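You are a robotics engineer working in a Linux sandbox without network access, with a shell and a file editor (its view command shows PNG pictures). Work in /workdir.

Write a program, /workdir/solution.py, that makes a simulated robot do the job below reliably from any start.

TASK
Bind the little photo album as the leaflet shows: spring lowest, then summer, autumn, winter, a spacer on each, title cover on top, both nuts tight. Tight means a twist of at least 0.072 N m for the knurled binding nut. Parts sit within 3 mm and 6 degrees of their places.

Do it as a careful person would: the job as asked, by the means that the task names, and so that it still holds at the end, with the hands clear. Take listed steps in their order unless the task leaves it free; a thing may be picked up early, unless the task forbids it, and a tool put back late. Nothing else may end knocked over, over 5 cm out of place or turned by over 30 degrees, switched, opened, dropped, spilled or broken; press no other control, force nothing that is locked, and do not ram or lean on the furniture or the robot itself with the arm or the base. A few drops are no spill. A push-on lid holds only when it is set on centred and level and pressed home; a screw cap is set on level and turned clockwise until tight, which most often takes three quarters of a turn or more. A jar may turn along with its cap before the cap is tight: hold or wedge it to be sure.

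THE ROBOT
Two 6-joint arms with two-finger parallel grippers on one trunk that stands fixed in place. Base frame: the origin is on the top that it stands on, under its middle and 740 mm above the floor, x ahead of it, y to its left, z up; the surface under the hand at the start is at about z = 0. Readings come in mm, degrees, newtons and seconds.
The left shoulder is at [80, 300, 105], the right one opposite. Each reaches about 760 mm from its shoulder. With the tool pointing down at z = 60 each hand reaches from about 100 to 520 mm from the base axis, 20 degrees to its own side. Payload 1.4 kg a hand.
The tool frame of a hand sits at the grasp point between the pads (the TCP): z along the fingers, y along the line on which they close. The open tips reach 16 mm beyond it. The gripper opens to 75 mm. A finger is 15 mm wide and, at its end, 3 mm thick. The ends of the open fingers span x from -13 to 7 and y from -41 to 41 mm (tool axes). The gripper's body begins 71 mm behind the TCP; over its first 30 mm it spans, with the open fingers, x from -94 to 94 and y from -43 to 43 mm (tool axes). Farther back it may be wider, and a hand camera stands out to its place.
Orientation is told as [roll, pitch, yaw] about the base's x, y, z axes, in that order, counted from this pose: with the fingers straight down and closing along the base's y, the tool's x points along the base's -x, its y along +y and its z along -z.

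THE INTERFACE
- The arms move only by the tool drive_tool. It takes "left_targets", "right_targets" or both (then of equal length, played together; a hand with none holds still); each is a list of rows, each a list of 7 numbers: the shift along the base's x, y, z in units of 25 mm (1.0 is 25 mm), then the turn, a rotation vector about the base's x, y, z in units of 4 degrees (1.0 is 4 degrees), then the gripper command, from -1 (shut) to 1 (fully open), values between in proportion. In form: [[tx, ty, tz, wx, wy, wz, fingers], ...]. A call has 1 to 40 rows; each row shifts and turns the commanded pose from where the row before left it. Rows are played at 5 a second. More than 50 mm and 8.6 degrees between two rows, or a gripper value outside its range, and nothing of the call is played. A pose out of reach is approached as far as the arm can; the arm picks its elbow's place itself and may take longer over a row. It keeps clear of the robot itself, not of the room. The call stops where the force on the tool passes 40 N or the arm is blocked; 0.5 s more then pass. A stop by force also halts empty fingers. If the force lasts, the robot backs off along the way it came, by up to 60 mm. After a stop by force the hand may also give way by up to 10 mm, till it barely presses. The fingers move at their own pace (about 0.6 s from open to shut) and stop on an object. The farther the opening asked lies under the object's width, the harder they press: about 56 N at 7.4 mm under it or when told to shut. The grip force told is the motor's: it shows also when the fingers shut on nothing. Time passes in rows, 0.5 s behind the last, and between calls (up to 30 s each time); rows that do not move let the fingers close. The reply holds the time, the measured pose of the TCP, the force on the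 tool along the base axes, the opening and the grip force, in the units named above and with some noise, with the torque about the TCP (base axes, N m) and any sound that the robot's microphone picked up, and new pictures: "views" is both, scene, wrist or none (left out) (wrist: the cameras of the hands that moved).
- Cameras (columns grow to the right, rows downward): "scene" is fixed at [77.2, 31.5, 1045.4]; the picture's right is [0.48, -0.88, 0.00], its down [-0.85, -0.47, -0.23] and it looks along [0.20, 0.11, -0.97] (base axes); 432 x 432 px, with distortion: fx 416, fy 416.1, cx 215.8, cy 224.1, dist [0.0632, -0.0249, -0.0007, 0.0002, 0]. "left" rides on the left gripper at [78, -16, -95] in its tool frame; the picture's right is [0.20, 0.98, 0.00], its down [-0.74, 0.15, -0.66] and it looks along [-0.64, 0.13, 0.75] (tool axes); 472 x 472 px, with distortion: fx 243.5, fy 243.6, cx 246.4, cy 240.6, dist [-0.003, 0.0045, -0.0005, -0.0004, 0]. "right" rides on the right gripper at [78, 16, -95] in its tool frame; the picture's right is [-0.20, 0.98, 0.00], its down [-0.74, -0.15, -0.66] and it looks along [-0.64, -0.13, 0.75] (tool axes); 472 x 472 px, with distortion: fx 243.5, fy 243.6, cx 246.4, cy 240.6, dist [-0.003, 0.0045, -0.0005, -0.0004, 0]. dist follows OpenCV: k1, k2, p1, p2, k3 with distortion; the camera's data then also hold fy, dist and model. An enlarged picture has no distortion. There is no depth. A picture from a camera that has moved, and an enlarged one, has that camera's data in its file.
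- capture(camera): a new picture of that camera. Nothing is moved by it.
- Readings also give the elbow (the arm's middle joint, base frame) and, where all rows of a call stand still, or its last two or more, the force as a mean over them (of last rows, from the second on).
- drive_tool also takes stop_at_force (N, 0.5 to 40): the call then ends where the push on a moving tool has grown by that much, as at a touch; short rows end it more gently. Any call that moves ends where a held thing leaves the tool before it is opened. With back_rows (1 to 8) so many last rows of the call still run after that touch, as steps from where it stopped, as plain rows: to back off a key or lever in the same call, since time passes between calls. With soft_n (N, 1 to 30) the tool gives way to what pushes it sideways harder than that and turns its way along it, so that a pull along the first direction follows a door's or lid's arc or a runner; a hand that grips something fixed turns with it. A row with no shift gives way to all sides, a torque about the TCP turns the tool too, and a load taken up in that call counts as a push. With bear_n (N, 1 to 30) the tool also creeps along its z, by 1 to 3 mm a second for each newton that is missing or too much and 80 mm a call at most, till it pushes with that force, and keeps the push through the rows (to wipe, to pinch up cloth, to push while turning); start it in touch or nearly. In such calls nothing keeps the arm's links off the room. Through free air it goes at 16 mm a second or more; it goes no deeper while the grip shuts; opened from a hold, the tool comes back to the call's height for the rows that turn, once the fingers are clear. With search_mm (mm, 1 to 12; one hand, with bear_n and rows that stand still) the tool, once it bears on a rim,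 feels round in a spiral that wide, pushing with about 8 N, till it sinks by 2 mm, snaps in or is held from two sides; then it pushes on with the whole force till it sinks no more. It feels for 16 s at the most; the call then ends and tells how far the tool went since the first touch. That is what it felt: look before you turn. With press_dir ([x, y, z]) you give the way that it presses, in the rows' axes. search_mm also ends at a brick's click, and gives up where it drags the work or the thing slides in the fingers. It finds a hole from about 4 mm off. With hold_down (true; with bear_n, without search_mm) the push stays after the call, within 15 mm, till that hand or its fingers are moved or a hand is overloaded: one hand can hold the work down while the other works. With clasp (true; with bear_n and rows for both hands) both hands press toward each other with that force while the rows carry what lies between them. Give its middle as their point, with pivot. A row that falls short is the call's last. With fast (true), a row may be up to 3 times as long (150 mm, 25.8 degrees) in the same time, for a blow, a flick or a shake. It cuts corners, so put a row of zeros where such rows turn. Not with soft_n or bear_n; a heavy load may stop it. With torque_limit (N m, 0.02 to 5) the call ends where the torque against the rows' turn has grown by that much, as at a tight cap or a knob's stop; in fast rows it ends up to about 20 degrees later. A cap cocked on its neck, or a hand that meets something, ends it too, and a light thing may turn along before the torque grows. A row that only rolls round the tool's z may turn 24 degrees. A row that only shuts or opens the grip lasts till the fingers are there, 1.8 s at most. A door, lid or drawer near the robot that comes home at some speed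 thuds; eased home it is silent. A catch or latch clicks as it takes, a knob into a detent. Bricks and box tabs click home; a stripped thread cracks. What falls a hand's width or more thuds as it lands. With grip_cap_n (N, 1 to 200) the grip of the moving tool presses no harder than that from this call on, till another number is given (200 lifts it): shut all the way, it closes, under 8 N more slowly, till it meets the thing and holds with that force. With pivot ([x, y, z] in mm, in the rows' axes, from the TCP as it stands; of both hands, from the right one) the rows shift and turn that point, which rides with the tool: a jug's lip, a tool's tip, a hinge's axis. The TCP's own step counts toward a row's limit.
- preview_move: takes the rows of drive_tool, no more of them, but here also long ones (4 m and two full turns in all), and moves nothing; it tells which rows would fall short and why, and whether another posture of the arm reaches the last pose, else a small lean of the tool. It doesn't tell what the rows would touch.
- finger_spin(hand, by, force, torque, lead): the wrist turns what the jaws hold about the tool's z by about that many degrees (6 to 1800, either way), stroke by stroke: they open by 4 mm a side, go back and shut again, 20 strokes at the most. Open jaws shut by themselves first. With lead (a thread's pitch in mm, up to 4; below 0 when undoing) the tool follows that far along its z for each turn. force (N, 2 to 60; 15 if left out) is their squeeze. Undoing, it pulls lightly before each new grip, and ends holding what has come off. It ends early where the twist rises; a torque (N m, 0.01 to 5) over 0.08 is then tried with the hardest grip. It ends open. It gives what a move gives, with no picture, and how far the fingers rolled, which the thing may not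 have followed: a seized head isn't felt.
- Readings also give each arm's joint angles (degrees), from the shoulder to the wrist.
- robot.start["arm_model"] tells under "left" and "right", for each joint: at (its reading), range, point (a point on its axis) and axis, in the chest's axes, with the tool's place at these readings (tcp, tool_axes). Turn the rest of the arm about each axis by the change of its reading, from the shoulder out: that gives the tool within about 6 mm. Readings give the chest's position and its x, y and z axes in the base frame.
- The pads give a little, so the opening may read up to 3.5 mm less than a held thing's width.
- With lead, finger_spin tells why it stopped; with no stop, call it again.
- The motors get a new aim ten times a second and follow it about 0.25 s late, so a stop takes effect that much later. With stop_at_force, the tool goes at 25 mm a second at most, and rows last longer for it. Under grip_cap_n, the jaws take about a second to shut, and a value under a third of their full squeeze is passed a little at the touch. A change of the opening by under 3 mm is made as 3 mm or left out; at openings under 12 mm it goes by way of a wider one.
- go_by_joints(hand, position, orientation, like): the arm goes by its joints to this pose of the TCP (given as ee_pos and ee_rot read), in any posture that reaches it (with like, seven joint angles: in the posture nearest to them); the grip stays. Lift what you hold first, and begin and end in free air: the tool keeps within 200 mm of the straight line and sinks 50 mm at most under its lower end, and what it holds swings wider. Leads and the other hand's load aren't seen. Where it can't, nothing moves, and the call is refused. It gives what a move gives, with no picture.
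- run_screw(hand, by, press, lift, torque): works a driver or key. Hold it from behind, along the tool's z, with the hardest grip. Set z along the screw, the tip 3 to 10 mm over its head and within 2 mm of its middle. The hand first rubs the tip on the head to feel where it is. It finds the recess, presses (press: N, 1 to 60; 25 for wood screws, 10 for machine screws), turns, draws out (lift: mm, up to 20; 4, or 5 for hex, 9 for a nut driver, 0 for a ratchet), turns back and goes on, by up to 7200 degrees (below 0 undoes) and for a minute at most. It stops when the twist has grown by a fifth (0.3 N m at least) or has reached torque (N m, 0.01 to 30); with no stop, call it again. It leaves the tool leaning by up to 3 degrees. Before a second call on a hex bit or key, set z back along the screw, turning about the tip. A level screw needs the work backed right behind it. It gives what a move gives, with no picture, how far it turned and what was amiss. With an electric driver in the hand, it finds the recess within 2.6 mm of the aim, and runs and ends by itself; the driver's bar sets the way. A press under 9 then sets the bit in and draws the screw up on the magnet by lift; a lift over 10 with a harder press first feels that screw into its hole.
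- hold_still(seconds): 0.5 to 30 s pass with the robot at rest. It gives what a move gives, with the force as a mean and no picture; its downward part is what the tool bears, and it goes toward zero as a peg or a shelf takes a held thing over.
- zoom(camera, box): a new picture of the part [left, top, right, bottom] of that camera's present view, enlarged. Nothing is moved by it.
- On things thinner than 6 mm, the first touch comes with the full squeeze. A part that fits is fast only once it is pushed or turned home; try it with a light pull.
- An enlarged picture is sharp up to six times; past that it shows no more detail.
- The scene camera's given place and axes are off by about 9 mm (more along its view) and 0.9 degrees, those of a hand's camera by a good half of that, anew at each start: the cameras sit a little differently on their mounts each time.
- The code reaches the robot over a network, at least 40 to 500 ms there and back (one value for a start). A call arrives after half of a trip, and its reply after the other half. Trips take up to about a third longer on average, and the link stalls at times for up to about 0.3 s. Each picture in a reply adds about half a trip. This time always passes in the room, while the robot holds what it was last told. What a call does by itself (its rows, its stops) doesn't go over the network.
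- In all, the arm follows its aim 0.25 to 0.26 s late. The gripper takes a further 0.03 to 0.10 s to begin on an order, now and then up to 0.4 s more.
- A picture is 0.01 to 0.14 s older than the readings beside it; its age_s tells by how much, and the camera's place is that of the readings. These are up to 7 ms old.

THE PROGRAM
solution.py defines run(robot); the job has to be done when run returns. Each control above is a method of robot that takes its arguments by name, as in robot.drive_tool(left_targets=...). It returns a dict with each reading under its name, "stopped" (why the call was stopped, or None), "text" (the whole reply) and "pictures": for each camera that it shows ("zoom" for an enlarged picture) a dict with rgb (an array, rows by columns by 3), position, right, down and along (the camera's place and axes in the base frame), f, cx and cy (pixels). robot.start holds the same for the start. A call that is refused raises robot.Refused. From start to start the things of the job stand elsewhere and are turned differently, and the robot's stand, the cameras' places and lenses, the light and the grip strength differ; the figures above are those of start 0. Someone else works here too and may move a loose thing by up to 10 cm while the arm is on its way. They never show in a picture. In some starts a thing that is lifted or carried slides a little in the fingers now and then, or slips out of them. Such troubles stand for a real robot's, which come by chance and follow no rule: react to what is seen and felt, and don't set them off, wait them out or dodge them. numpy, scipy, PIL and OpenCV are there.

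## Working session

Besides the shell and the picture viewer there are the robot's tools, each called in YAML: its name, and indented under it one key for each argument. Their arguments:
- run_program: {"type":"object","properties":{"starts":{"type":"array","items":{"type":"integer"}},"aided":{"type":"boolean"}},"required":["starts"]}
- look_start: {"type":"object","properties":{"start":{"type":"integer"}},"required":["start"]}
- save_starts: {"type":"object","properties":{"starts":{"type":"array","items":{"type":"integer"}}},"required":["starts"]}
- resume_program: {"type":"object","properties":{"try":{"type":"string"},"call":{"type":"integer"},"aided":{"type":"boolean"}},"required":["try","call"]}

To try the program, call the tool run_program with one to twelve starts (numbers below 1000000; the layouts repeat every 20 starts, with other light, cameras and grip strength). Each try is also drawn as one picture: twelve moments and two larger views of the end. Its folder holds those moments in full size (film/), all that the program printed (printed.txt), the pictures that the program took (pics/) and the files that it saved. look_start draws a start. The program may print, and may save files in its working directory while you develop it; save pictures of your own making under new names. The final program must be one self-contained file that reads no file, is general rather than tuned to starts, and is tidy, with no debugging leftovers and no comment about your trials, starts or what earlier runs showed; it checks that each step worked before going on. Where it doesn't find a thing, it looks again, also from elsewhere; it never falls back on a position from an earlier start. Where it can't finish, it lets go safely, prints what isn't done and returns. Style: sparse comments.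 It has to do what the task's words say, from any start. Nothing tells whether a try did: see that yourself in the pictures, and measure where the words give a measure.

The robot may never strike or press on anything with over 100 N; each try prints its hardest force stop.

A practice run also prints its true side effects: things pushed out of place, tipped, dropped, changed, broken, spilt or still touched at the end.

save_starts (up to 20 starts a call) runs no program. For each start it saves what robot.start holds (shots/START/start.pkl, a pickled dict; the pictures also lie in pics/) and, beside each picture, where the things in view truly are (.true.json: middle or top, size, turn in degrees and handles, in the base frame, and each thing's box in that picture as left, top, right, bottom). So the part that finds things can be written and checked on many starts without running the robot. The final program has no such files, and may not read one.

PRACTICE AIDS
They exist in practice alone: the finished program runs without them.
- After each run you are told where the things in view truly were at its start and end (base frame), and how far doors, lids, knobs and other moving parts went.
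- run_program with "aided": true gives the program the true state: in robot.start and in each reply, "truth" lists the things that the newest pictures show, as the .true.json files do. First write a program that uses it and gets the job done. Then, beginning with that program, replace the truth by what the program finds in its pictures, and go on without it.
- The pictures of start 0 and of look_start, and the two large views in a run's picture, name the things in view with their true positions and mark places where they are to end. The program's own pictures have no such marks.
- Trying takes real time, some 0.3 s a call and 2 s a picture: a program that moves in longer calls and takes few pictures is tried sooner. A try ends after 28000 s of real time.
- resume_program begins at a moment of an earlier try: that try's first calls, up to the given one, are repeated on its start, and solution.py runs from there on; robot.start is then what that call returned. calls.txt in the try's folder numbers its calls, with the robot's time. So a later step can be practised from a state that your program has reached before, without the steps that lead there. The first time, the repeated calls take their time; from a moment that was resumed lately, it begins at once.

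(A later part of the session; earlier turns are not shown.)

```bash
cd /workdir; cat src/g_cell.py src/j_run.py
```

```text
SAFE_Z = 80.0


class Cell:
    """Both arms at the table: getting about, calibrating and finding things."""

    def __init__(self, robot):
        self.arms = [Arm(robot, "left"), Arm(robot, "right")]
        self.jig, self.busy, self.surveyed = None, None, []
        self.known = {kind: [] for kind in [*TINTS, "nut"]}
        self.nutted, self.not_nuts, self.last_nut = 0, [], None

    def clearance(self, arm, q):
        """The hand's distance from its arm's foot, the table, the album, the leaflet and the walls."""
        balls = arm.bulk(q)
        foot = np.interp(balls[:4, 2], (130, 180), (70, 38)) + balls[:4, 3]
        least = (np.linalg.norm(balls[:4, :2] - arm.base[:2], axis=1) - foot).min()
        for jig in [level((300, y, 0), 0) for y in (-110, 250)] if self.jig is None else [self.jig]:
            x, y, z = apply(inv(jig), balls[:, :3]).T
            side = np.abs(y + 63)
            album = np.max([np.abs(x) - 30, side - 78, z - 46], 0)
            leaflet = np.maximum((205 + 0.55 * z - x) * 0.87, side - 215)
            walls = (635 - x - side) * 0.7
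            least = min(least, (np.min([z - 15, album, leaflet, walls], 0) - balls[:, 3]).min())
        return least

    def ease(self, arm, tools):
        """The least margin to the joints' limits at and above these poses; below zero if one is barred."""
        least = 99.0
        for tool in tools + [up(tool, SAFE_Z + 5 - tool[2, 3]) for tool in tools]:
            q, margin = arm.solve(tool)
            if margin < 0 or self.clearance(arm, q) < 3:
                return -1.0
            least = min(least, margin)
        return least

    def vantages(self, arm, point, distance, swings=(0, 45, -45, 90, -90), slant=0):
        found = []
        for swing, lean in itertools.product(swings, (-10, 5, 20, 35, 50)):
            R = hand(arm.azimuth(point) + swing, lean)
            camera = frame(R=R) @ inv(arm.tips)
            ray = camera[:3, :3] @ unit([0, -0.42, 1])
            tool = frame(point - distance * ray - camera[:3, 3], R)
            if tool[2, 3] < 65 or np.linalg.norm(tool[:2, 3] - arm.base[:2]) < 150:
                continue
            q, margin = arm.solve(tool)
            if margin > 4 and self.clearance(arm, q) > 15:
                found.append((abs(np.degrees(np.arccos(-ray[2])) - slant) + 0.08 * abs(swing), tool))
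        return [tool for _, tool in sorted(found, key=lambda f: f[0])]

    def rise(self, arm, height=SAFE_Z):
        at = arm.tool()
        while at[2, 3] < height - 6 and arm.solve(up(at, height - at[2, 3]), arm.q)[1] < 0:
            height -= 8
        if at[2, 3] < height - 6:
            arm.move(up(at, height - at[2, 3]), 14)

    def cross(self, arm, goal):
        """Goes to a pose in free air, drawing the arm in first if the straight way is tight."""
        gaps = [self.clearance(arm, q) for q in arm.route(goal)]
        stops = [goal]
        if min(gaps) < min(gaps[0], gaps[-1], 3) - 4:
            print("   detour", np.round(gaps))  #D
            stops = [self.drawn_in(arm, arm.azimuth(pose[:3, 3])) for pose in (arm.tool(), goal)] + stops
        for stop in stops:
            if not arm.move(stop, 20):
                raise Lost(arm.tool())

    def drawn_in(self, arm, azimuth):
        return frame(arm.base + turn((0, 0, azimuth)) @ [210, 0, 150], hand(azimuth, 15))

    def travel(self, arm, goal):
        """Up, across and down, with the other arm out of the way."""
        if self.busy not in (None, arm):
            self.park(self.busy)
        self.busy, at = arm, arm.tool()
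        if np.linalg.norm((goal - at)[:2, 3]) > 20 or np.linalg.norm(turn_of(goal @ inv(at))) > 12:
            self.rise(arm)
            self.cross(arm, up(goal, max(0, SAFE_Z - goal[2, 3])))
        if apart(arm.tool(), goal) > (3 if goal[2, 3] < SAFE_Z else 15):
            arm.move(goal, 12)

    def park(self, arm):
        for azimuth in np.sign(arm.base[1]) * np.array([60, 45, 30, 15, 0, -10]):
            pose = self.drawn_in(arm, azimuth)
            q, margin = arm.solve(pose)
            if margin > 2 and self.clearance(arm, q) > 30:
                break
        self.rise(arm)
        if apart(arm.tool(), pose) > 30:
            self.cross(arm, pose)
        self.busy = None if self.busy is arm else self.busy

    def let_go(self, arm, near):
        """Puts what the hand holds back where it was taken, opens and rises; tells where to look for it."""
        try:
            if arm.load and apart(arm.tool(), arm.source) > 8:
                self.travel(arm, up(arm.source, 10))
                arm.settle(up(arm.source, 0.5), 1.5)
                near = arm.source[:3, 3]
        except Lost as lost:
            near = lost.near
        arm.fingers(min(OPEN, arm.read("grip_width") + 14))
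        self.rise(arm)
        arm.fingers(OPEN)
        return near

    def sight(self, arm, view, search=False):
        """Adds the camera's true pose, as the jig tells it, to the arm's calibration."""
        seen = find_jig(view) if search else fit_jig(view, self.jig, (14, 8, 5, 3, 2, 1.5))
        print("sight", view.n, arm.side, getattr(view, "info", None), None if seen is None or self.jig is None else six_of(inv(self.jig) @ seen))  #D
        if seen is None:
            return False
        if self.jig is None:
            self.jig = level(seen[:3, 3] * [1, 1, 0], yaw_of(seen))
        arm.sightings.append((view.q, self.jig @ inv(seen) @ view.pose))
        arm.calibrate()
        return True

    def calibrate(self, arm):
        side = np.sign(arm.base[1])
        rows = (-63, -63 + side * 70, -63 + side * 140)
        spots = [np.array([320, side * y, 0]) for y in (80, 250, -80)]
        if self.jig is not None:
            spots = [apply(self.jig, (20, y, 0)) for y in rows] + spots
        for spot in spots:
            poses = self.vantages(arm, spot, 330)
            if poses:
                self.travel(arm, poses[0])
                if self.sight(arm, arm.look(), True):
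                    break
        else:
            raise Failed("the jig was not found")
        self.park(self.arms[arm is self.arms[0]])
        close = []
        for swing, distance, x in ((0, 230, 50), (50, 260, -10), (90, 210, 20), (-50, 260, 60), (-90, 210, 0),
                                   (0, 300, 10)):
            for y in rows:
                poses = self.vantages(arm, apply(self.jig, (x, y, 0)), distance, (swing,))
                if poses:
                    self.travel(arm, poses[0])
                    self.sight(arm, arm.look())
                    close.append(arm.look(arm.tool()[:3, 3], 2))
                    break
        for azimuth in side * np.array([60, 30, 0, -30]) if len(arm.sightings) >= 3 else ():
            if arm.measure_tips(close):
                return
            pose = self.drawn_in(arm, azimuth)
            if self.ease(arm, [pose]) > 2:
                self.travel(arm, pose)
                close.append(arm.look(arm.tool()[:3, 3], 2))
        raise Failed(f"the {arm.side} arm could not be calibrated")

    def prepare(self):
        self.park(self.arms[1])
        for arm in self.arms:
            self.calibrate(arm)

    def note(self, kind, pose):
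        self.forget(kind, pose)
        self.known[kind].append(pose)

    def forget(self, kind, pose):
        self.known[kind] = [p for p in self.known[kind] if kind in ("spacer", "nut") and apart(p, pose) > 12]

    def scan(self, view, kind, centre, half, z):
        """Parts of this kind that lie round the centre with their top near z, but not on the stack."""
        found = []
        for score, guess in spot_parts(view, kind, np.r_[centre[:2], z], half):
            pose, share = fit_part(view, kind, guess, np.array([3, 3, 4, 1.5, 1.5, 4]))
            stacked = np.linalg.norm((pose - self.jig)[:2, 3]) < 15 and pose[2, 3] < POST_Z - 2
            if share > (0.82 if kind == "spacer" else 0.72) and not stacked:
                print("   found", kind, view.n, six_of(inv(self.jig) @ pose), round(float(score), 2), view.info)  #D
                if all(apart(pose, other) > 12 for other in found):
                    found.append(pose)
                if kind != "spacer":
                    break
        return found

    def scan_nuts(self, view):
        """Rough places of what may be loose nuts."""
        def over_album(middle):
            x, y, _ = apply(inv(self.jig), middle)
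            return abs(x) < HALF_WIDTH + 2 and abs(y + 63) < PAGE_LENGTH / 2 + 2

        for k, post in enumerate(POSTS):
            r, top = (11, 54) if k < self.nutted else (4, POST_Z)
            view.hide(apply(self.jig, post + np.array(list(itertools.product((-r, r), (-r, r), (30, top))))))
        found = [frame(middle) for z in (12, 41) for middle in spot_nuts(view, z) if over_album(middle) == (z > 30)]
        print("   nuts", view.n, [(inv(self.jig) @ nut)[:3, 3].round() for nut in found])  #D
        return [nut for nut in found if (inv(self.jig) @ nut)[0, 3] < 235
                and all(apart(nut, other) > 12 for other in self.not_nuts)]

    def approach(self, spot, distances, skip=0, slant=0):
        """Brings a hand's camera to one of the best vantages of a spot and gives that arm."""
        arms = sorted(self.arms, key=lambda arm: np.linalg.norm(spot - arm.base) - 60 * (arm is self.busy))
        for arm, distance in itertools.product(arms, distances):
            poses = self.vantages(arm, spot, distance, slant=slant)
            if poses:
                self.travel(arm, poses[skip % len(poses)])
                return arm
        return None

    def recover(self, lost):
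        """Lets go, and finds the jig anew if the trouble was there; tells where to look for the thing."""
        near = self.let_go(self.busy, lost.near) if self.busy else lost.near
        if np.linalg.norm(lost.near[:2] - self.jig[:2, 3]) < 70:
            arm = self.approach(apply(self.jig, (20, -63, 0)), (300, 260, 340))
            seen = arm and find_jig(arm.look())
            print("   refind", None if seen is None else six_of(inv(self.jig) @ seen))  #D
            if seen is not None and np.linalg.norm(six_of(inv(self.jig) @ seen) * [1, 1, 0, 0, 0, 2.5]) > 4:
                self.jig = level(seen[:3, 3] * [1, 1, 0], yaw_of(seen))
        return near

    def survey(self, spot, kinds, sought, skip):
        """Looks at a spot on the table and notes what lies round it; the sought thing may lie at any height."""
        arm = self.approach(spot, (300, 260, 340), skip)
        view = arm and arm.look()
        for kind in kinds if arm else ():
            for z in (REST_Z, MAT_Z, 0, 28, 40) if kind == sought else (REST_Z,):
                found = self.scan_nuts(view) if kind == "nut" else self.scan(view, kind, spot, 200, z + THICK[kind])
                for pose in found:
                    self.note(kind, pose)
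                if found or kind == "nut":
                    break

    def locate(self, kind, wanted, near=None):
        """Where a thing of this kind lies; looks about till one is seen."""
        spots = [(60, -63), (20, -340), (20, 220), (-60, -300), (110, -340), (-60, 220), (120, 220),
                 (-90, -63), (20, -200), (20, 90), (20, -460), (20, 340)]
        spots = [apply(self.jig, (x, y, 0)) for x, y in spots]
        if near is not None:
            self.known[kind] = []
            spots = [near * [1, 1, 0]] * 2 + sorted(spots, key=lambda spot: np.linalg.norm(spot - near))
        else:
            spots.sort(key=lambda spot: sum(np.linalg.norm(spot - s) < 1 for s in self.surveyed))
        for spot in spots * 2:
            if self.known[kind]:
                return min(self.known[kind], key=lambda pose: apart(pose, self.jig if near is None else frame(near)))
            visits = sum(np.linalg.norm(spot - s) < 1 for s in self.surveyed)
            self.surveyed.append(spot)
            self.survey(spot, [k for k in wanted if k in ("spacer", "nut") or not self.known[k]],
                        kind if near is not None or visits else None, 2 * visits)
        raise Failed(f"no {kind} was found")
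def dump(**more):  #D
    LOG.flush(0); pickle.dump(more, LOG.out); LOG.out.flush()  #D
    u = __import__("resource").getrusage(0); print("USAGE", round(u.ru_utime + u.ru_stime), "s", u.ru_maxrss // 1024, "MB")  #D
class Spy:  #D
    def __init__(self, robot):  #D
        self.robot, self.start, self.n, self.Refused = robot, robot.start, 0, robot.Refused  #D
    def __getattr__(self, name):  #D
        def call(**k):  #D
            self.n += 1  #D
            return getattr(self.robot, name)(**k)  #D
        return call  #D
def save(b, robot, step):  #D
    d = dict(b.__dict__); d["busy"] = None if b.busy is None else b.arms.index(b.busy); d["step"] = step  #D
    d["arms"] = [{k: v for k, v in a.__dict__.items() if k not in ("robot", "reading")} for a in b.arms]  #D
    pickle.dump(d, open(f"state_{robot.n}.pkl", "wb")); print("STATE", robot.n, step)  #D
RESUME = None  #D
def begin(robot):  #D
    if RESUME is None or robot.start["time"] < 1: return Binder(robot), 0  #D
    class R: pass  #D
    R.start = pickle.load(open(f"/workdir/shots/{int(RESUME[0].split('start')[1]) % 20}/start.pkl", "rb"))  #D
    b = Binder(R); d = pickle.load(open(f"/workdir/runs/{RESUME[0]}/state_{RESUME[1]}.pkl", "rb"))  #D
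    for a, k in zip(b.arms, d.pop("arms")):  #D
        a.__dict__.update(k); a.robot = robot; a.take(robot.start)  #D
    d["busy"] = None if d["busy"] is None else b.arms[d["busy"]]  #D
    b.__dict__.update(d); robot.n = RESUME[1]  #D
    return b, d["step"]  #D
def run(robot):
    binder, troubles = Binder(robot), (Failed, Lost, robot.Refused)  #F
    robot = Spy(robot); (binder, first), troubles = begin(robot), (Failed, Lost, robot.Refused)  #D
    steps = [("calibration", binder.prepare)]
    steps += [(f"layer {k + 1} ({kind})", functools.partial(binder.stack, k)) for k, kind in enumerate(ORDER)]
    steps += [(f"nut {k + 1}", functools.partial(binder.fasten, post)) for k, post in enumerate(POSTS)]
    steps += [("last check", binder.look_over)]
    for k, (_, step) in enumerate(steps):
        if k < first: continue  #D
        save(binder, robot, k)  #D
        try:
            step()
        except troubles as trouble:
            say("Not done:", ", ".join(name for name, _ in steps[k:]), "-", trouble)
            print(__import__("traceback").format_exc())  #D
            break
        except Exception: dump(jig=binder.jig); raise  #D
    else:
        say("The album is bound and both nuts are tight.")
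    for arm in sorted(binder.arms, key=lambda arm: arm is not binder.busy):
        try:
            binder.let_go(arm, None)
            binder.park(arm)
        except troubles:
            say(f"The {arm.side} arm could not be parked.")
    dump(jig=binder.jig)  #D
```

```bash
cd /workdir; cat src/i_nuts.py; ls runs/031_start56 runs/031_start56/film
```

```text
NUT_GRIP_N, NUT_OPEN, NUT_DEPTH = 15, 26, 2.5
TIGHT_GRIP_N, TIGHT_NM, STROKE = 45, 0.14, 95
RELAYS = [(-58, -168), (70, -165), (70, -65), (70, 35), (-58, 40)]
NUT_HELD = np.array([1.5, 1.5, 1.5, 3, 3, 0.1])
ON_THREAD = np.array([0.5, 0.5, 4, 1, 1, 0.1])
FINGER_ENDS = np.array([[x, y, -h] for h in (0, 3, 6, 9) for x in np.linspace(7.5, -7 - 0.4 * h, 4)
                        for y in (-17, -12, -7, 7, 12, 17)])
MAT_BORDER = 4.0
ON_TIP_Z, SEATED_Z = POST_Z + NUT_H / 2, POST_Z + NUT_H / 2 - 3
LEANS = (0, 15, -15, 30, -30, 35, -35)
FLIP = frame(R=turn((180, 0, 0)))
UPRIGHT, FLAT, INVERTED = range(3)


def falls(top):
    """How a nut comes to rest when let go with its top that way, and how many degrees it falls."""
    tilt = np.degrees(np.arccos(np.clip(top[2], -1, 1)))
    rest = UPRIGHT if tilt < 38 else FLAT if tilt < 122 else INVERTED
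    return rest, abs(tilt - 90 * rest)


def middle_height(top):
    return NUT_H / 2 * abs(top[2]) + NUT_R * np.hypot(top[0], top[1])


class Binder(Stacker):
    """Screws the nuts on the posts. A nut's z points to the end that is taken for its top."""

    def top_end(self, view, nut):
        """Both ends look alike, but a nut that has toppled off a board points away from it."""
        beside = [[apply(nut, (0, y, sign * z)) * [1, 1, 0] + [0, 0, MAT_Z] for y in (-8, 0, 8) for z in (18, 22, 26)]
                  for sign in (-1, 1)]
        behind, before = is_blue(view.at(np.array([view.pixels(np.array(points)) for points in beside]))).mean(1)
        vote = nut[2, 2] if stands(nut) else behind - before
        if self.last_nut is not None:
            vote += (3 if apart(nut, self.last_nut) < 30 else 0.2) * nut[:3, 2] @ self.last_nut[:3, 2]
        self.last_nut = nut if vote > 0 else nut @ FLIP
        print("   top", round(vote, 2), behind, before, self.last_nut[:3, 2])  #D
        return self.last_nut

    def inspect(self, rough):
        """A nut's pose from a close look, and that picture."""
        fits = []
        for skip in (0, 2, 5):
            arm = self.approach(rough[:3, 3], (190, 230, 280), skip, 30)
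            view = arm and arm.look(rough[:3, 3], 2.5)
            middle = arm and spot_near(view, rough, 30)
            if middle is not None:
                fits.append((*pose_nut(view, middle), view))
                print("inspect", view.n, getattr(view, "info", None), (inv(self.jig) @ fits[-1][0])[:3, 3], round(fits[-1][1], 2), view.alt[:4])  #D
            elif skip and not fits:
                raise Lost(rough)
            if fits and fits[-1][1] > 0.7:
                break
        nut, share, view = max(fits, key=lambda fit: fit[1])
        if share < 0.55:
            self.not_nuts.append(rough)
            raise Lost(rough)
        return self.top_end(view, nut), view

    def crowding(self, view, nut, tools):
        """For each grip, how far the open fingers come too near a board's edge, a block, a post or the other nut."""
        half, step = 45, 0.75
        points, rgb, seen = view.from_above(np.r_[nut[:2, 3], MAT_Z], half, step)
        mat = cv2.morphologyEx(np.uint8(is_blue(rgb) & seen), cv2.MORPH_OPEN, np.ones((3, 3), np.uint8))
        to_board = step * cv2.distanceTransform(1 - mat, cv2.DIST_L2, 5) - MAT_BORDER
        others = [other[:3, 3] for other in self.known["nut"]] + list(apply(self.jig, POSTS))
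        costs = []
        for tool in tools:
            fingers = apply(tool, FINGER_ENDS)
            i, j = np.rint((fingers - points[0, 0])[:, :2] / step).astype(int).T
            if nut[2, 3] < 11.5:
                cost = 12 * np.max((2.5 - to_board[i, j]) * (fingers[:, 2] < MAT_Z + 2), initial=0)
            else:
                cost = 15 * ((to_board[i, j] > 2 - MAT_BORDER) & seen[i, j]).mean() * (nut[2, 3] < 25)
            gap = min(np.linalg.norm((fingers - other)[:, :2], axis=1).min() for other in others)
            costs.append(cost + 12 * max(0, NUT_R + 2 - gap))
        return costs

    def relay_pose(self, arm, screwer, held):
        """The tool's pose that leaves the held nut on the mat as nearly upright as can be, and how it will rest."""
        options = []
        for (x, y), swing, lean in itertools.product(RELAYS, range(-120, 121, 30), LEANS):
            spot = apply(self.jig, (x, y, MAT_Z))
            R = hand(arm.azimuth(spot) + swing, lean)
            top = R @ held[:3, 2]
            tool = frame(spot + [0, 0, middle_height(top)] - R @ held[:3, 3], R)
            rest, fall = falls(top)
            cost = 100 * rest + fall + 0.1 * abs(lean) + 0.05 * abs(swing) + 0.01 * apart(tool, arm.tool())
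            cost += 0.2 * max(0, 260 - np.linalg.norm(spot - screwer.base))
            options.append((cost, len(options), tool, rest, spot, np.degrees(np.arctan2(top[1], top[0]))))
        for _, _, tool, rest, spot, toward in sorted(options):
            regrips = [hand(toward + 180, 30), hand(toward, -30)] if rest == FLAT else [hand(screwer.azimuth(spot) + 60)]
            if all(np.linalg.norm(other[:3, 3] - spot) > 45 for other in self.known["nut"]) \
                    and self.ease(arm, [tool]) > 5 \
                    and any(self.ease(screwer, [frame(spot + [0, 0, 3], R)]) > 8 for R in regrips):
                return tool, rest
        return None, None

    def plan_nut(self, view, nut, screwer, failed):
        """The arm and grip for a nut, and whether it can go straight to the post."""
        grips, axis = [], np.degrees(np.arctan2(nut[1, 2], nut[0, 2]))
        for arm in self.arms:
            azimuth = arm.azimuth(nut[:3, 3])
            yaws = azimuth + np.arange(-105, 106, 15) if stands(nut) else axis + np.arange(0, 360, 90)
            for yaw, lean, aside in itertools.product(yaws, LEANS[:5], (0,) if stands(nut) else (0, 3, -3)):
                tool = frame(nut[:3, 3] + aside * nut[:3, 2], hand(yaw, lean)) @ frame((0, 0, NUT_DEPTH))
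                rest = min(falls(hand(0, to) @ (inv(tool) @ nut)[:3, 2])[0] for to in LEANS)
                direct = nut[2, 2] > 0.7 and lean == 0 and arm is screwer
                cost = 30 * (rest + 1 - direct) + 0.2 * abs(lean) + 2 * abs(aside)
                cost += 0.04 * abs(wrap(yaw - azimuth)) + 8 * (lean < 0) * stands(nut)
                cost += sum(25 * (apart(tool, f) < 8 and np.linalg.norm(turn_of(tool @ inv(f))) < 20) for f in failed)
                grips.append((cost, arm, tool, direct, rest))
        costs = np.array([grip[0] for grip in grips]) + self.crowding(view, nut, [grip[2] for grip in grips])
        for k in np.argsort(costs):
            _, arm, tool, direct, rest = grips[k]
            if self.ease(arm, [tool, tool @ frame((0, 0, -30))]) > 3 \
                    and (direct or self.relay_pose(arm, screwer, inv(tool) @ nut)[1] == rest):
                print("plan nut", arm.side, round(grips[k][0]), round(costs[k]), round(yaw_of(tool)), round(180 - tilt_of(tool)), (inv(tool) @ nut)[:3, 2:].T.ravel(), direct, rest)  #D
                return arm, tool, direct
        raise Failed("a nut is out of reach")

    def refit_nut(self, arm, nut, slack, error_mm):
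        view = arm.look(nut[:3, 3], 3)
        pose, share = fit_nut(view, nut, slack, error_mm)
        print("   nut", view.n, getattr(view, "info", None), (pose - nut)[:3, 3], round(tilt_of(pose), 1), round(share, 2))  #D
        return pose, share

    def pick_nut(self, arm, nut, tool):
        """Takes the nut; gives its pose in the tool's frame."""
        slack, offset = STANDING if stands(nut) else LYING, (tool - nut)[:3, 3]
        arm.grip = 0.5
        self.travel(arm, tool @ frame((0, 0, -30)))
        view = arm.look(nut[:3, 3], 2.5)
        places, middle = [nut[:3, 3]], spot_near(view, nut, 25)
        if middle is not None:
            places.append(view.pose[:3, 3] + unit(middle - view.pose[:3, 3]) * apart(view.pose, nut))
        fits = [fit_nut(view, frame(place, nut[:3, :3]), slack, 4) for place in places]
        seen, share = max(fits, key=lambda fit: fit[1])
        print("   nut", view.n, getattr(view, "info", None), (seen - nut)[:3, 3], round(share, 2))  #D
        if share < 0.55:
            raise Lost(nut)
        if not stands(nut):
            tool = level((0, 0, 0), wrap(2 * (yaw_of(seen) - yaw_of(nut))) / 2) @ tool
        nut, tool = seen, frame(seen[:3, 3] + offset, tool[:3, :3])
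        arm.grip = 2 * NUT_OPEN / OPEN - 1
        arm.settle(tool @ frame((0, 0, -14)), 1.5)
        if apart(arm.tool(), tool) > 20 or np.linalg.norm(turn_of(tool @ inv(arm.tool()))) > 5:
            raise Lost(nut)
        for k in range(5):
            seen, share = self.refit_nut(arm, nut, slack / 2, 2.5)
            if share < 0.4:
                raise Lost(nut)
            nut, tool = seen, frame(seen[:3, 3] + offset, tool[:3, :3])
            error = (inv(tool) @ arm.tool())[:3, 3]
            print("   grip error", error, turn_of(inv(tool) @ arm.tool()))  #D
            if (np.abs(error) < np.array([0.9, 1.5, 1.0]) + 0.2 * k).all():
                break
            if np.linalg.norm(error[:2]) > 3.5:
                arm.settle(tool @ frame((0, 0, -14)), 1.5)
            arm.settle(tool, 0.8)
        else:
            raise Lost(nut)
        if not arm.grasp(2 * NUT_R - 0.5, NUT_GRIP_N):
            raise Lost(nut)
        arm.source = arm.tool()
        held = inv(arm.source) @ nut
        arm.move(up(arm.source, 25), 6)
        return self.nut_in_hand(arm, held)

    def nut_in_hand(self, arm, held):
        view = arm.look((arm.tool() @ held)[:3, 3], 4)
        for error_mm in (1.5, 4):
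            pose, share = fit_nut(view, view.tool @ held, NUT_HELD * error_mm / 1.5, error_mm)
            print("   in hand", view.n, getattr(view, "info", None), (inv(view.tool) @ pose)[:3, 2:].T.ravel(), round(share, 2))  #D
            if share > 0.45:
                return inv(view.tool) @ pose
        raise Lost(view.tool)

    def relay(self, arm, screwer, held):
        """Sets the nut down on the jig's mat; gives its place."""
        tool, _ = self.relay_pose(arm, screwer, held)
        if tool is None:
            raise Lost(arm.tool())
        self.travel(arm, up(tool, 12))
        held = self.nut_in_hand(arm, held)
        self.last_nut = tool @ held
        tool = up(tool, MAT_Z + middle_height(self.last_nut[:3, 2]) - self.last_nut[2, 3])
        arm.settle(up(tool, -0.3), 1.2, 4)
        arm.fingers(NUT_OPEN + 4)
        arm.move(arm.tool() @ frame((0, 0, -30)), 6)
        arm.grip = 1.0
        return frame(self.last_nut[:3, 3] * [1, 1, 0] + [0, 0, MAT_Z + NUT_H / 2])

    def fetch(self, screwer, near, rough=None):
        """Gets a nut upright into that hand; gives its pose in the tool's frame."""
        failed = []
        for _ in range(16):
            rough = self.locate("nut", ["nut"], near) if rough is None else rough
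            self.forget("nut", rough)
            tool = None
            try:
                nut, view = self.inspect(rough)
                self.forget("nut", nut)
                arm, tool, direct = self.plan_nut(view, nut, screwer, failed)
                held = self.pick_nut(arm, nut, tool)
                if direct and held[2, 2] < -0.99:
                    return held
                rough = self.relay(arm, screwer, held)
            except Lost as lost:
                print("LOST nut", lost.near)  #D
                failed += [] if tool is None else [tool]
                near, rough = self.let_go(self.busy or screwer, lost.near), None
        raise Failed("no nut could be taken")

    def at_post(self, arm, post, z, yaw=STROKE):
        place = apply(self.jig, post + [0, 0, z])
        return frame(place, hand(arm.azimuth(place) + yaw))

    def screwer(self, post):
        """The arm that has most room to turn at the post."""
        def room(arm):
            tools = [self.at_post(arm, post, POST_Z, yaw) for yaw in (-STROKE, 0, STROKE)]
            return min(self.ease(arm, tools), 10) - 0.01 * np.linalg.norm(tools[0][:3, 3] - arm.base)
        return max(self.arms, key=room)

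    def heel(self):
        """A slight lean of the turning hand that keeps the album's far end down."""
        return turn(0.4 * self.jig[:3, 0])

    def aim(self, arm, held, jig, post):
        """The held nut's middle from the post's foot, and the line of sight, along which that is less sure."""
        held, view = self.nut_in_hand(arm, held), arm.look()
        if abs(held[2, 2]) < 0.985:
            raise Lost(view.tool)
        jig = self.track_jig(view, jig)
        middle, eye = (inv(jig) @ view.tool @ held)[:3, 3], (inv(jig) @ view.pose)[:3, 3]
        print("   aim", middle - post, arm.read("force"), round(180 - tilt_of(inv(jig) @ view.tool), 1))  #D
        return held, jig, middle - post, (eye - middle) / (eye - middle)[2]

    def hover(self, arm, held, jig, post, higher):
        """Brings the bore just over the post's tip; gives the tool's place at which they are in line."""
        upright = self.at_post(arm, post, ON_TIP_Z)[:3, :3]
        for k in range(7):
            held, jig, middle, ray = self.aim(arm, held, jig, post)
            miss = middle + higher * ray - [0, 0, ON_TIP_Z + 4]
            place = arm.tool()[:3, 3] - jig[:3, :3] @ miss
            if np.linalg.norm(miss[:2]) < 0.6 + 0.12 * k and abs(miss[2]) < 1.8:
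                return held, jig, place
            if miss[2] < -3.5:
                arm.plumb(arm.tool()[:3, 3], 3 - miss[2])
            else:
                arm.settle(frame(place, upright), 0.5, 4)
        raise Lost(arm.tool())

    def set_on(self, arm, held, post):
        """Presses the nut onto the post's tip and gives it half a turn; False if it slides past the thread."""
        jig, source, higher = self.jig, arm.source, 0.0
        self.travel(arm, self.at_post(arm, post, ON_TIP_Z + 12) @ frame(-held[:3, 3]))
        for _ in range(5):
            held, jig, place = self.hover(arm, held, jig, post, higher)
            lag = arm.land(place, 4, 5)
            arm.source = arm.tool()
            for turned in (False, True):
                held, jig, middle, ray = self.aim(arm, held, jig, post)
                threaded = middle - ray * (middle[:2] @ ray[:2]) / (ray[:2] @ ray[:2])
                centred = np.linalg.norm(threaded[:2]) < 1.1 + 0.5 * turned and abs(threaded[2] - middle[2] - higher) < 3
                print("   seat", threaded, lag)  #D
                if not centred or not SEATED_Z - 2.5 - turned < threaded[2] < SEATED_Z + 1.7:
                    break
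                if turned:
                    arm.drive([[0, 0, max(lag - 2, 0), 0, 0, 0], np.zeros(6)])
                    arm.fingers(NUT_OPEN)
                    return True
                arm.twist(arm.tool()[:3, 3], -STROKE, 0, self.heel(), torque_limit=TIGHT_NM)
            if turned:
                arm.twist(arm.tool()[:3, 3], STROKE)
            arm.plumb(arm.tool()[:3, 3], ON_TIP_Z + 5 - middle[2])
            arm.source = source
            if middle[2] + higher < SEATED_Z - 2:
                return False
            if middle[2] > ON_TIP_Z - 2:
                higher = np.clip(ON_TIP_Z - middle[2], -2, 2)
        raise Lost(arm.tool())

    def on_thread(self, arm, post, z):
        """Turns the open hand back; gives the nut's pose and its height if it sits on the post, else None."""
        tool = self.at_post(arm, post, z - NUT_DEPTH)
        if apart(arm.tool(), tool) > 10:
            arm.grip = 2 * NUT_OPEN / OPEN - 1
            self.travel(arm, up(tool, 22))
        else:
            place = arm.tool()[:3, 3]
            arm.twist(np.r_[place[:2], max(place[2], tool[2, 3])], STROKE)
        jig = self.track_jig(arm.look(), self.jig)
        for guess in (z, z - 2.5, z + 2.5):
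            nut, share = self.refit_nut(arm, jig @ frame(post + [0, 0, guess]), ON_THREAD, 3)
            offset = (inv(jig) @ nut)[:3, 3] - post
            print("   thread", offset, (arm.tool() - nut)[:3, 3], six_of(inv(self.jig) @ jig))  #D
            if share > 0.55 and np.linalg.norm(offset[:2]) < 2 and offset[2] < SEATED_Z + 2:
                return nut, offset[2]
        return None

    def screw(self, arm, post):
        """Turns the nut down stroke by stroke till, on the cover, its twist has stopped the hand twice."""
        home, z, stops = self.seat(len(ORDER) - 1)[2, 3] + NUT_H / 2, SEATED_Z, 0
        for stroke in range(24):
            seen = self.on_thread(arm, post, z)
            if seen is None:
                raise Lost(arm.tool())
            nut, z = seen
            if stops >= 2 and z < home + 2.5:
                return
            if stops >= 3 or stroke >= 8 and z > SEATED_Z - 1:
                raise Failed("a nut does not run down its thread")
            tool = frame(nut[:3, 3] - [0, 0, NUT_DEPTH], hand(arm.azimuth(nut[:3, 3]) + STROKE))
            if arm.tool()[2, 3] > POST_Z + 8:
                arm.settle(up(tool, 11), 1.5)
            arm.settle(tool, 1.1, 4)
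            arm.source = arm.tool()
            if not arm.grasp(2 * NUT_R - 0.5, TIGHT_GRIP_N if z < SEATED_Z - 1.5 else NUT_GRIP_N):
                raise Lost(nut)
            arm.twist(tool[:3, 3], -STROKE, 4.5, self.heel(), torque_limit=TIGHT_NM)
            stops = stops + 1 if "torque" in arm.stop else 0
            print("TURN", stroke, stops, round(wrap(yaw_of(arm.tool()) - yaw_of(tool))), arm.read("force"), arm.read("torque"))  #D
            arm.fingers(NUT_OPEN)
        raise Failed("a nut does not come tight")

    def put_on(self, arm, post, near):
        """Starts a nut on the post, turning it over if it does not catch."""
        rough = None
        for _ in range(4):
            held = self.fetch(arm, near, rough)
            if self.set_on(arm, held, post):
                return
            print("THROUGH")  #D
            rough = self.relay(arm, arm, held @ FLIP)
        raise Failed("a nut does not catch on its thread")

    def fasten(self, post):
        arm, near = self.screwer(post), None
        for _ in range(6):
            try:
                if near is None or self.on_thread(arm, post, SEATED_Z - 2) is None:
                    self.put_on(arm, post, near)
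                self.screw(arm, post)
                self.nutted += 1
                return self.let_go(arm, None)
            except Lost as lost:
                print("LOST at post", lost.near)  #D
                near = self.recover(lost)
        raise Failed("a nut could not be put on")

    def look_over(self):
        """Turning the nuts may swing the album's far end onto a block; it is wiped back."""
        if not self.is_home(self.busy, len(ORDER) - 1, False, -100, 1.2):
            raise Failed("the cover is not seen in its place")
runs/031_start56:
calls.txt
film
film.png
log.pkl
pics
printed.txt
solution.py
state_0.pkl
state_135.pkl
state_292.pkl
state_334.pkl
state_374.pkl
state_415.pkl
state_49.pkl
state_818.pkl
state_864.pkl
state_88.pkl
trace.txt

runs/031_start56/film:
00_0s.png
01_49s.png
02_111s.png
03_158s.png
04_252s.png
05_352s.png
06_543s.png
07_742s.png
08_915s.png
09_1070s.png
10_1317s.png
11_1471s.png
```

View /workdir/runs/031_start56/film.png

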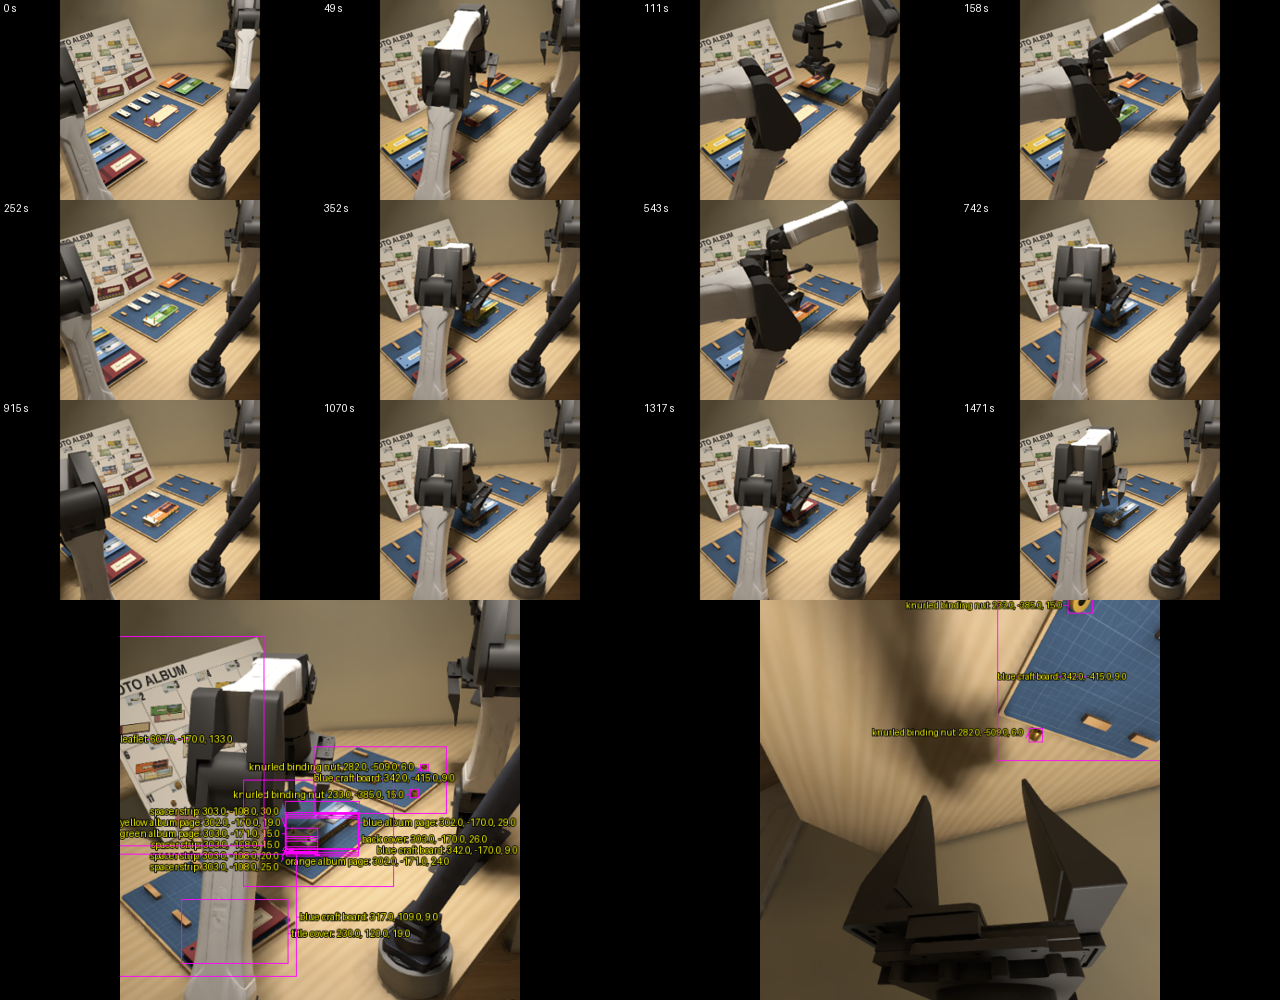

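```bash
cd /workdir; cat runs/031_start56/printed.txt | tail -30; grep -n "STATE\|LOST\|plan\|stopped\|blocked\|detour" runs/031_start56/trace.txt; cat shots/16/pics/*scene*.true.json | head -100
```

```text
Traceback (most recent call last):
  File "solution.py", line 1721, in run
    step()
    ~~~~^^
  File "solution.py", line 1307, in stack
    if carried and self.is_home(arm, layer, False):
                   ~~~~~~~~~~~~^^^^^^^^^^^^^^^^^^^
  File "solution.py", line 1291, in is_home
    seen = self.on_posts(arm, layer)
  File "solution.py", line 1266, in on_posts
    print("   seated", view.n, view.info, offset)  #D
                               ^^^^^^^^^
AttributeError: 'View' object has no attribute 'info'
1:STATE 0 0
14:   detour [168. 168. 168. 168. 168. 168. 169. 169. 169. 169. 165. 155. 145. 135. 126. 117. 108.  99.  90.  81.  72.  63.  55.  46.  38.  30.  22.  15.   8.   1.  -4.  -8.  -9.  -9.  -6.  -1.   6.  14.  23.
16:   detour [ 45.  36.  28.  19.  12.   5.  -1.  -6. -11. -14. -16. -18. -18. -17. -15. -13.  -9.  -5.  -1.   4.   9.  15.  21.  28.  35.]
26:STATE 49 1
33:plan spring right (90, 0, 0, np.float64(18.524378224856136))
68:STATE 88 2
69:plan spacer right (90, 8, 0, np.float64(13.380575956767245))
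113:STATE 135 3
115:   detour [30. 35. 27. 20. 13.  7.  2. -2. -5. -7. -8. -8. -6. -4. -1.  3.  7. 11. 17. 22. 28. 34. 40. 47. 54. 62. 70. 78.]
119:plan summer left (-90, 22, 0, np.float64(14.29945924627745))
288:STATE 292 4
289:plan spacer right (90, 0, 0, np.float64(11.130273876700244))
290:   detour [ 95.  96. 100. 111. 115. 116. 117. 119. 120. 127. 129. 130. 132. 131. 120. 111. 101.  92.  83.  75.  67.  59.  51.  44.  37.  30.  23.  17.  11.   6.   0.  -4.  -8. -11. -12. -12. -11.  -8.  -3.
327:STATE 334 5
328:plan autumn right (90, 0, 0, np.float64(15.312161303434152))
363:STATE 374 6
364:plan spacer right (90, 0, 0, np.float64(14.152853583235526))
400:STATE 415 7
401:plan winter left (-90, 22, 0, np.float64(19.41735786080727))
402:   detour [107. 109. 110. 111. 113. 114. 113. 102.  90.  80.  70.  60.  51.  42.  34.  27.  20.  14.   8.   3.  -2.  -6.  -9. -11. -13. -14. -14. -14. -12. -10.  -7.  -3.   1.   6.  11.  18.  25.  32.]
645:LOST winter [303.77 -96.53  44.19]
651:   detour [ 31.  33.  24.  16.   9.   3.  -0.  -2.  -2.   0.   4.   9.  16.  22.  30.  38.  46.  54.  62.  71.  79.  88.  97. 106. 115. 124. 134. 141. 139. 138. 136. 135. 128. 119. 115. 113. 111. 110. 108.
662:plan winter left (-90, 22, 0, np.float64(19.920049074708672))
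862:STATE 818 8
863:plan spacer right (90, 0, 0, np.float64(16.343463249370473))
864:   detour [ 96.  97.  99. 106. 116. 119. 120. 122. 123. 124. 130. 131. 133. 134. 124. 114. 105.  96.  87.  78.  70.  63.  55.  48.  41.  34.  27.  21.  15.   9.   3.  -2.  -6. -10. -12. -14. -14. -12.  -9.
906:STATE 864 9
907:plan title left (-90, 22, 0, np.float64(19.447556128858565))
908:   detour [106. 108. 109. 111. 112. 114. 113. 101.  90.  80.  70.  60.  51.  43.  35.  27.  20.  14.   8.   3.  -1.  -5.  -9. -11. -13. -14. -14. -13. -12. -10.  -7.  -3.   1.   6.  12.  18.  25.  32.]
1153:LOST title [303.79 -95.86  41.13]
1160:   detour [ 31.  33.  24.  15.   8.   3.  -1.  -2.  -2.   0.   4.   9.  16.  22.  30.  38.  46.  54.  62.  71.  79.  88.  97. 106. 115. 124. 134. 140. 139. 137. 136. 134. 128. 119. 115. 113. 111. 110. 108.
{"time_s": 0.0, "things": [{"name": "green album page", "centre": [342.0, -415.0, 20.0], "size": [150.0, 56.0, 5.0], "yaw": -90.0, "tilt": 0, "foot_top_z": [17.0, 22.0], "box": [311, 164, 383, 198]}, {"name": "spacer strip", "centre": [417.0, -83.0, 19.0], "size": [24.0, 56.0, 3.0], "yaw": -90.0, "tilt": 0, "foot_top_z": [17.0, 20.0], "box": [190, 165, 204, 189]}, {"name": "yellow album page", "centre": [403.0, 99.0, 20.0], "size": [150.0, 56.0, 5.0], "yaw": -97.0, "tilt": 0, "foot_top_z": [17.0, 22.0], "box": [86, 182, 153, 209]}, {"name": "spacer strip", "centre": [417.0, -141.0, 19.0], "size": [24.0, 56.0, 3.0], "yaw": -90.0, "tilt": 0, "foot_top_z": [17.0, 20.0], "box": [215, 161, 230, 184]}, {"name": "orange album page", "centre": [429.0, -415.0, 20.0], "size": [150.0, 56.0, 5.0], "yaw": -90.0, "tilt": 0, "foot_top_z": [17.0, 22.0], "box": [302, 131, 371, 164]}, {"name": "spacer strip", "centre": [417.0, -199.0, 19.0], "size": [24.0, 56.0, 3.0], "yaw": -90.0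, "tilt": 0, "foot_top_z": [17.0, 20.0], "box": [240, 156, 254, 180]}, {"name": "blue album page", "centre": [317.0, 109.0, 20.0], "size": [150.0, 56.0, 5.0], "yaw": -97.0, "tilt": 0, "foot_top_z": [17.0, 22.0], "box": [85, 217, 154, 246]}, {"name": "spacer strip", "centre": [417.0, -257.0, 19.0], "size": [24.0, 56.0, 3.0], "yaw": -90.0, "tilt": 0, "foot_top_z": [17.0, 20.0], "box": [263, 152, 279, 176]}, {"name": "title cover", "centre": [231.0, 119.0, 19.0], "size": [150.0, 56.0, 3.0], "yaw": -97.0, "tilt": 0, "foot_top_z": [17.0, 20.0], "box": [84, 254, 155, 286]}, {"name": "knurled binding nut", "centre": [282.0, -509.0, 6.0], "size": [14.0, 14.0, 12.0], "yaw": 2.0, "tilt": 90, "foot_top_z": [-3.0, 16.0], "box": [389, 196, 398, 203]}, {"name": "knurled binding nut", "centre": [233.0, -385.0, 15.0], "size": [14.0, 14.0, 12.0], "yaw": -165.0, "tilt": 0, "foot_top_z": [9.0, 21.0], "box": [343, 224, 351, 231]}, {"name": "blue craft board", "centre": [317.0, 109.0, 9.0], "size": [170.0, 244.0, 17.0], "yaw": -97.0, "tilt": 0, "foot_top_z": [0.0, 17.0], "box": [81, 181, 161, 291]}, {"name": "blue craft board", "centre": [342.0, -415.0, 9.0], "size": [170.0, 244.0, 17.0], "yaw": -90.0, "tilt": 0, "foot_top_z": [0.0, 17.0], "box": [296, 130, 397, 240]}, {"name": "blue craft board", "centre": [342.0, -170.0, 9.0], "size": [250.0, 240.0, 17.0], "yaw": -90.0, "tilt": 0, "foot_top_z": [0.0, 17.0], "box": [179, 147, 307, 262]}, {"name": "back cover", "centre": [302.0, -170.0, 26.0], "size": [150.0, 56.0, 33.0], "yaw": -90.0, "tilt": 0, "foot_top_z": [9.0, 42.0], "box": [209, 199, 280, 235]}, {"name": "leaflet", "centre": [607.0, -170.0, 133.0], "size": [420.0, 193.0, 265.0], "yaw": -90.0, "tilt": 0, "foot_top_z": [0.0, 265.0], "box": [108, -2, 316, 152]}]}
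```

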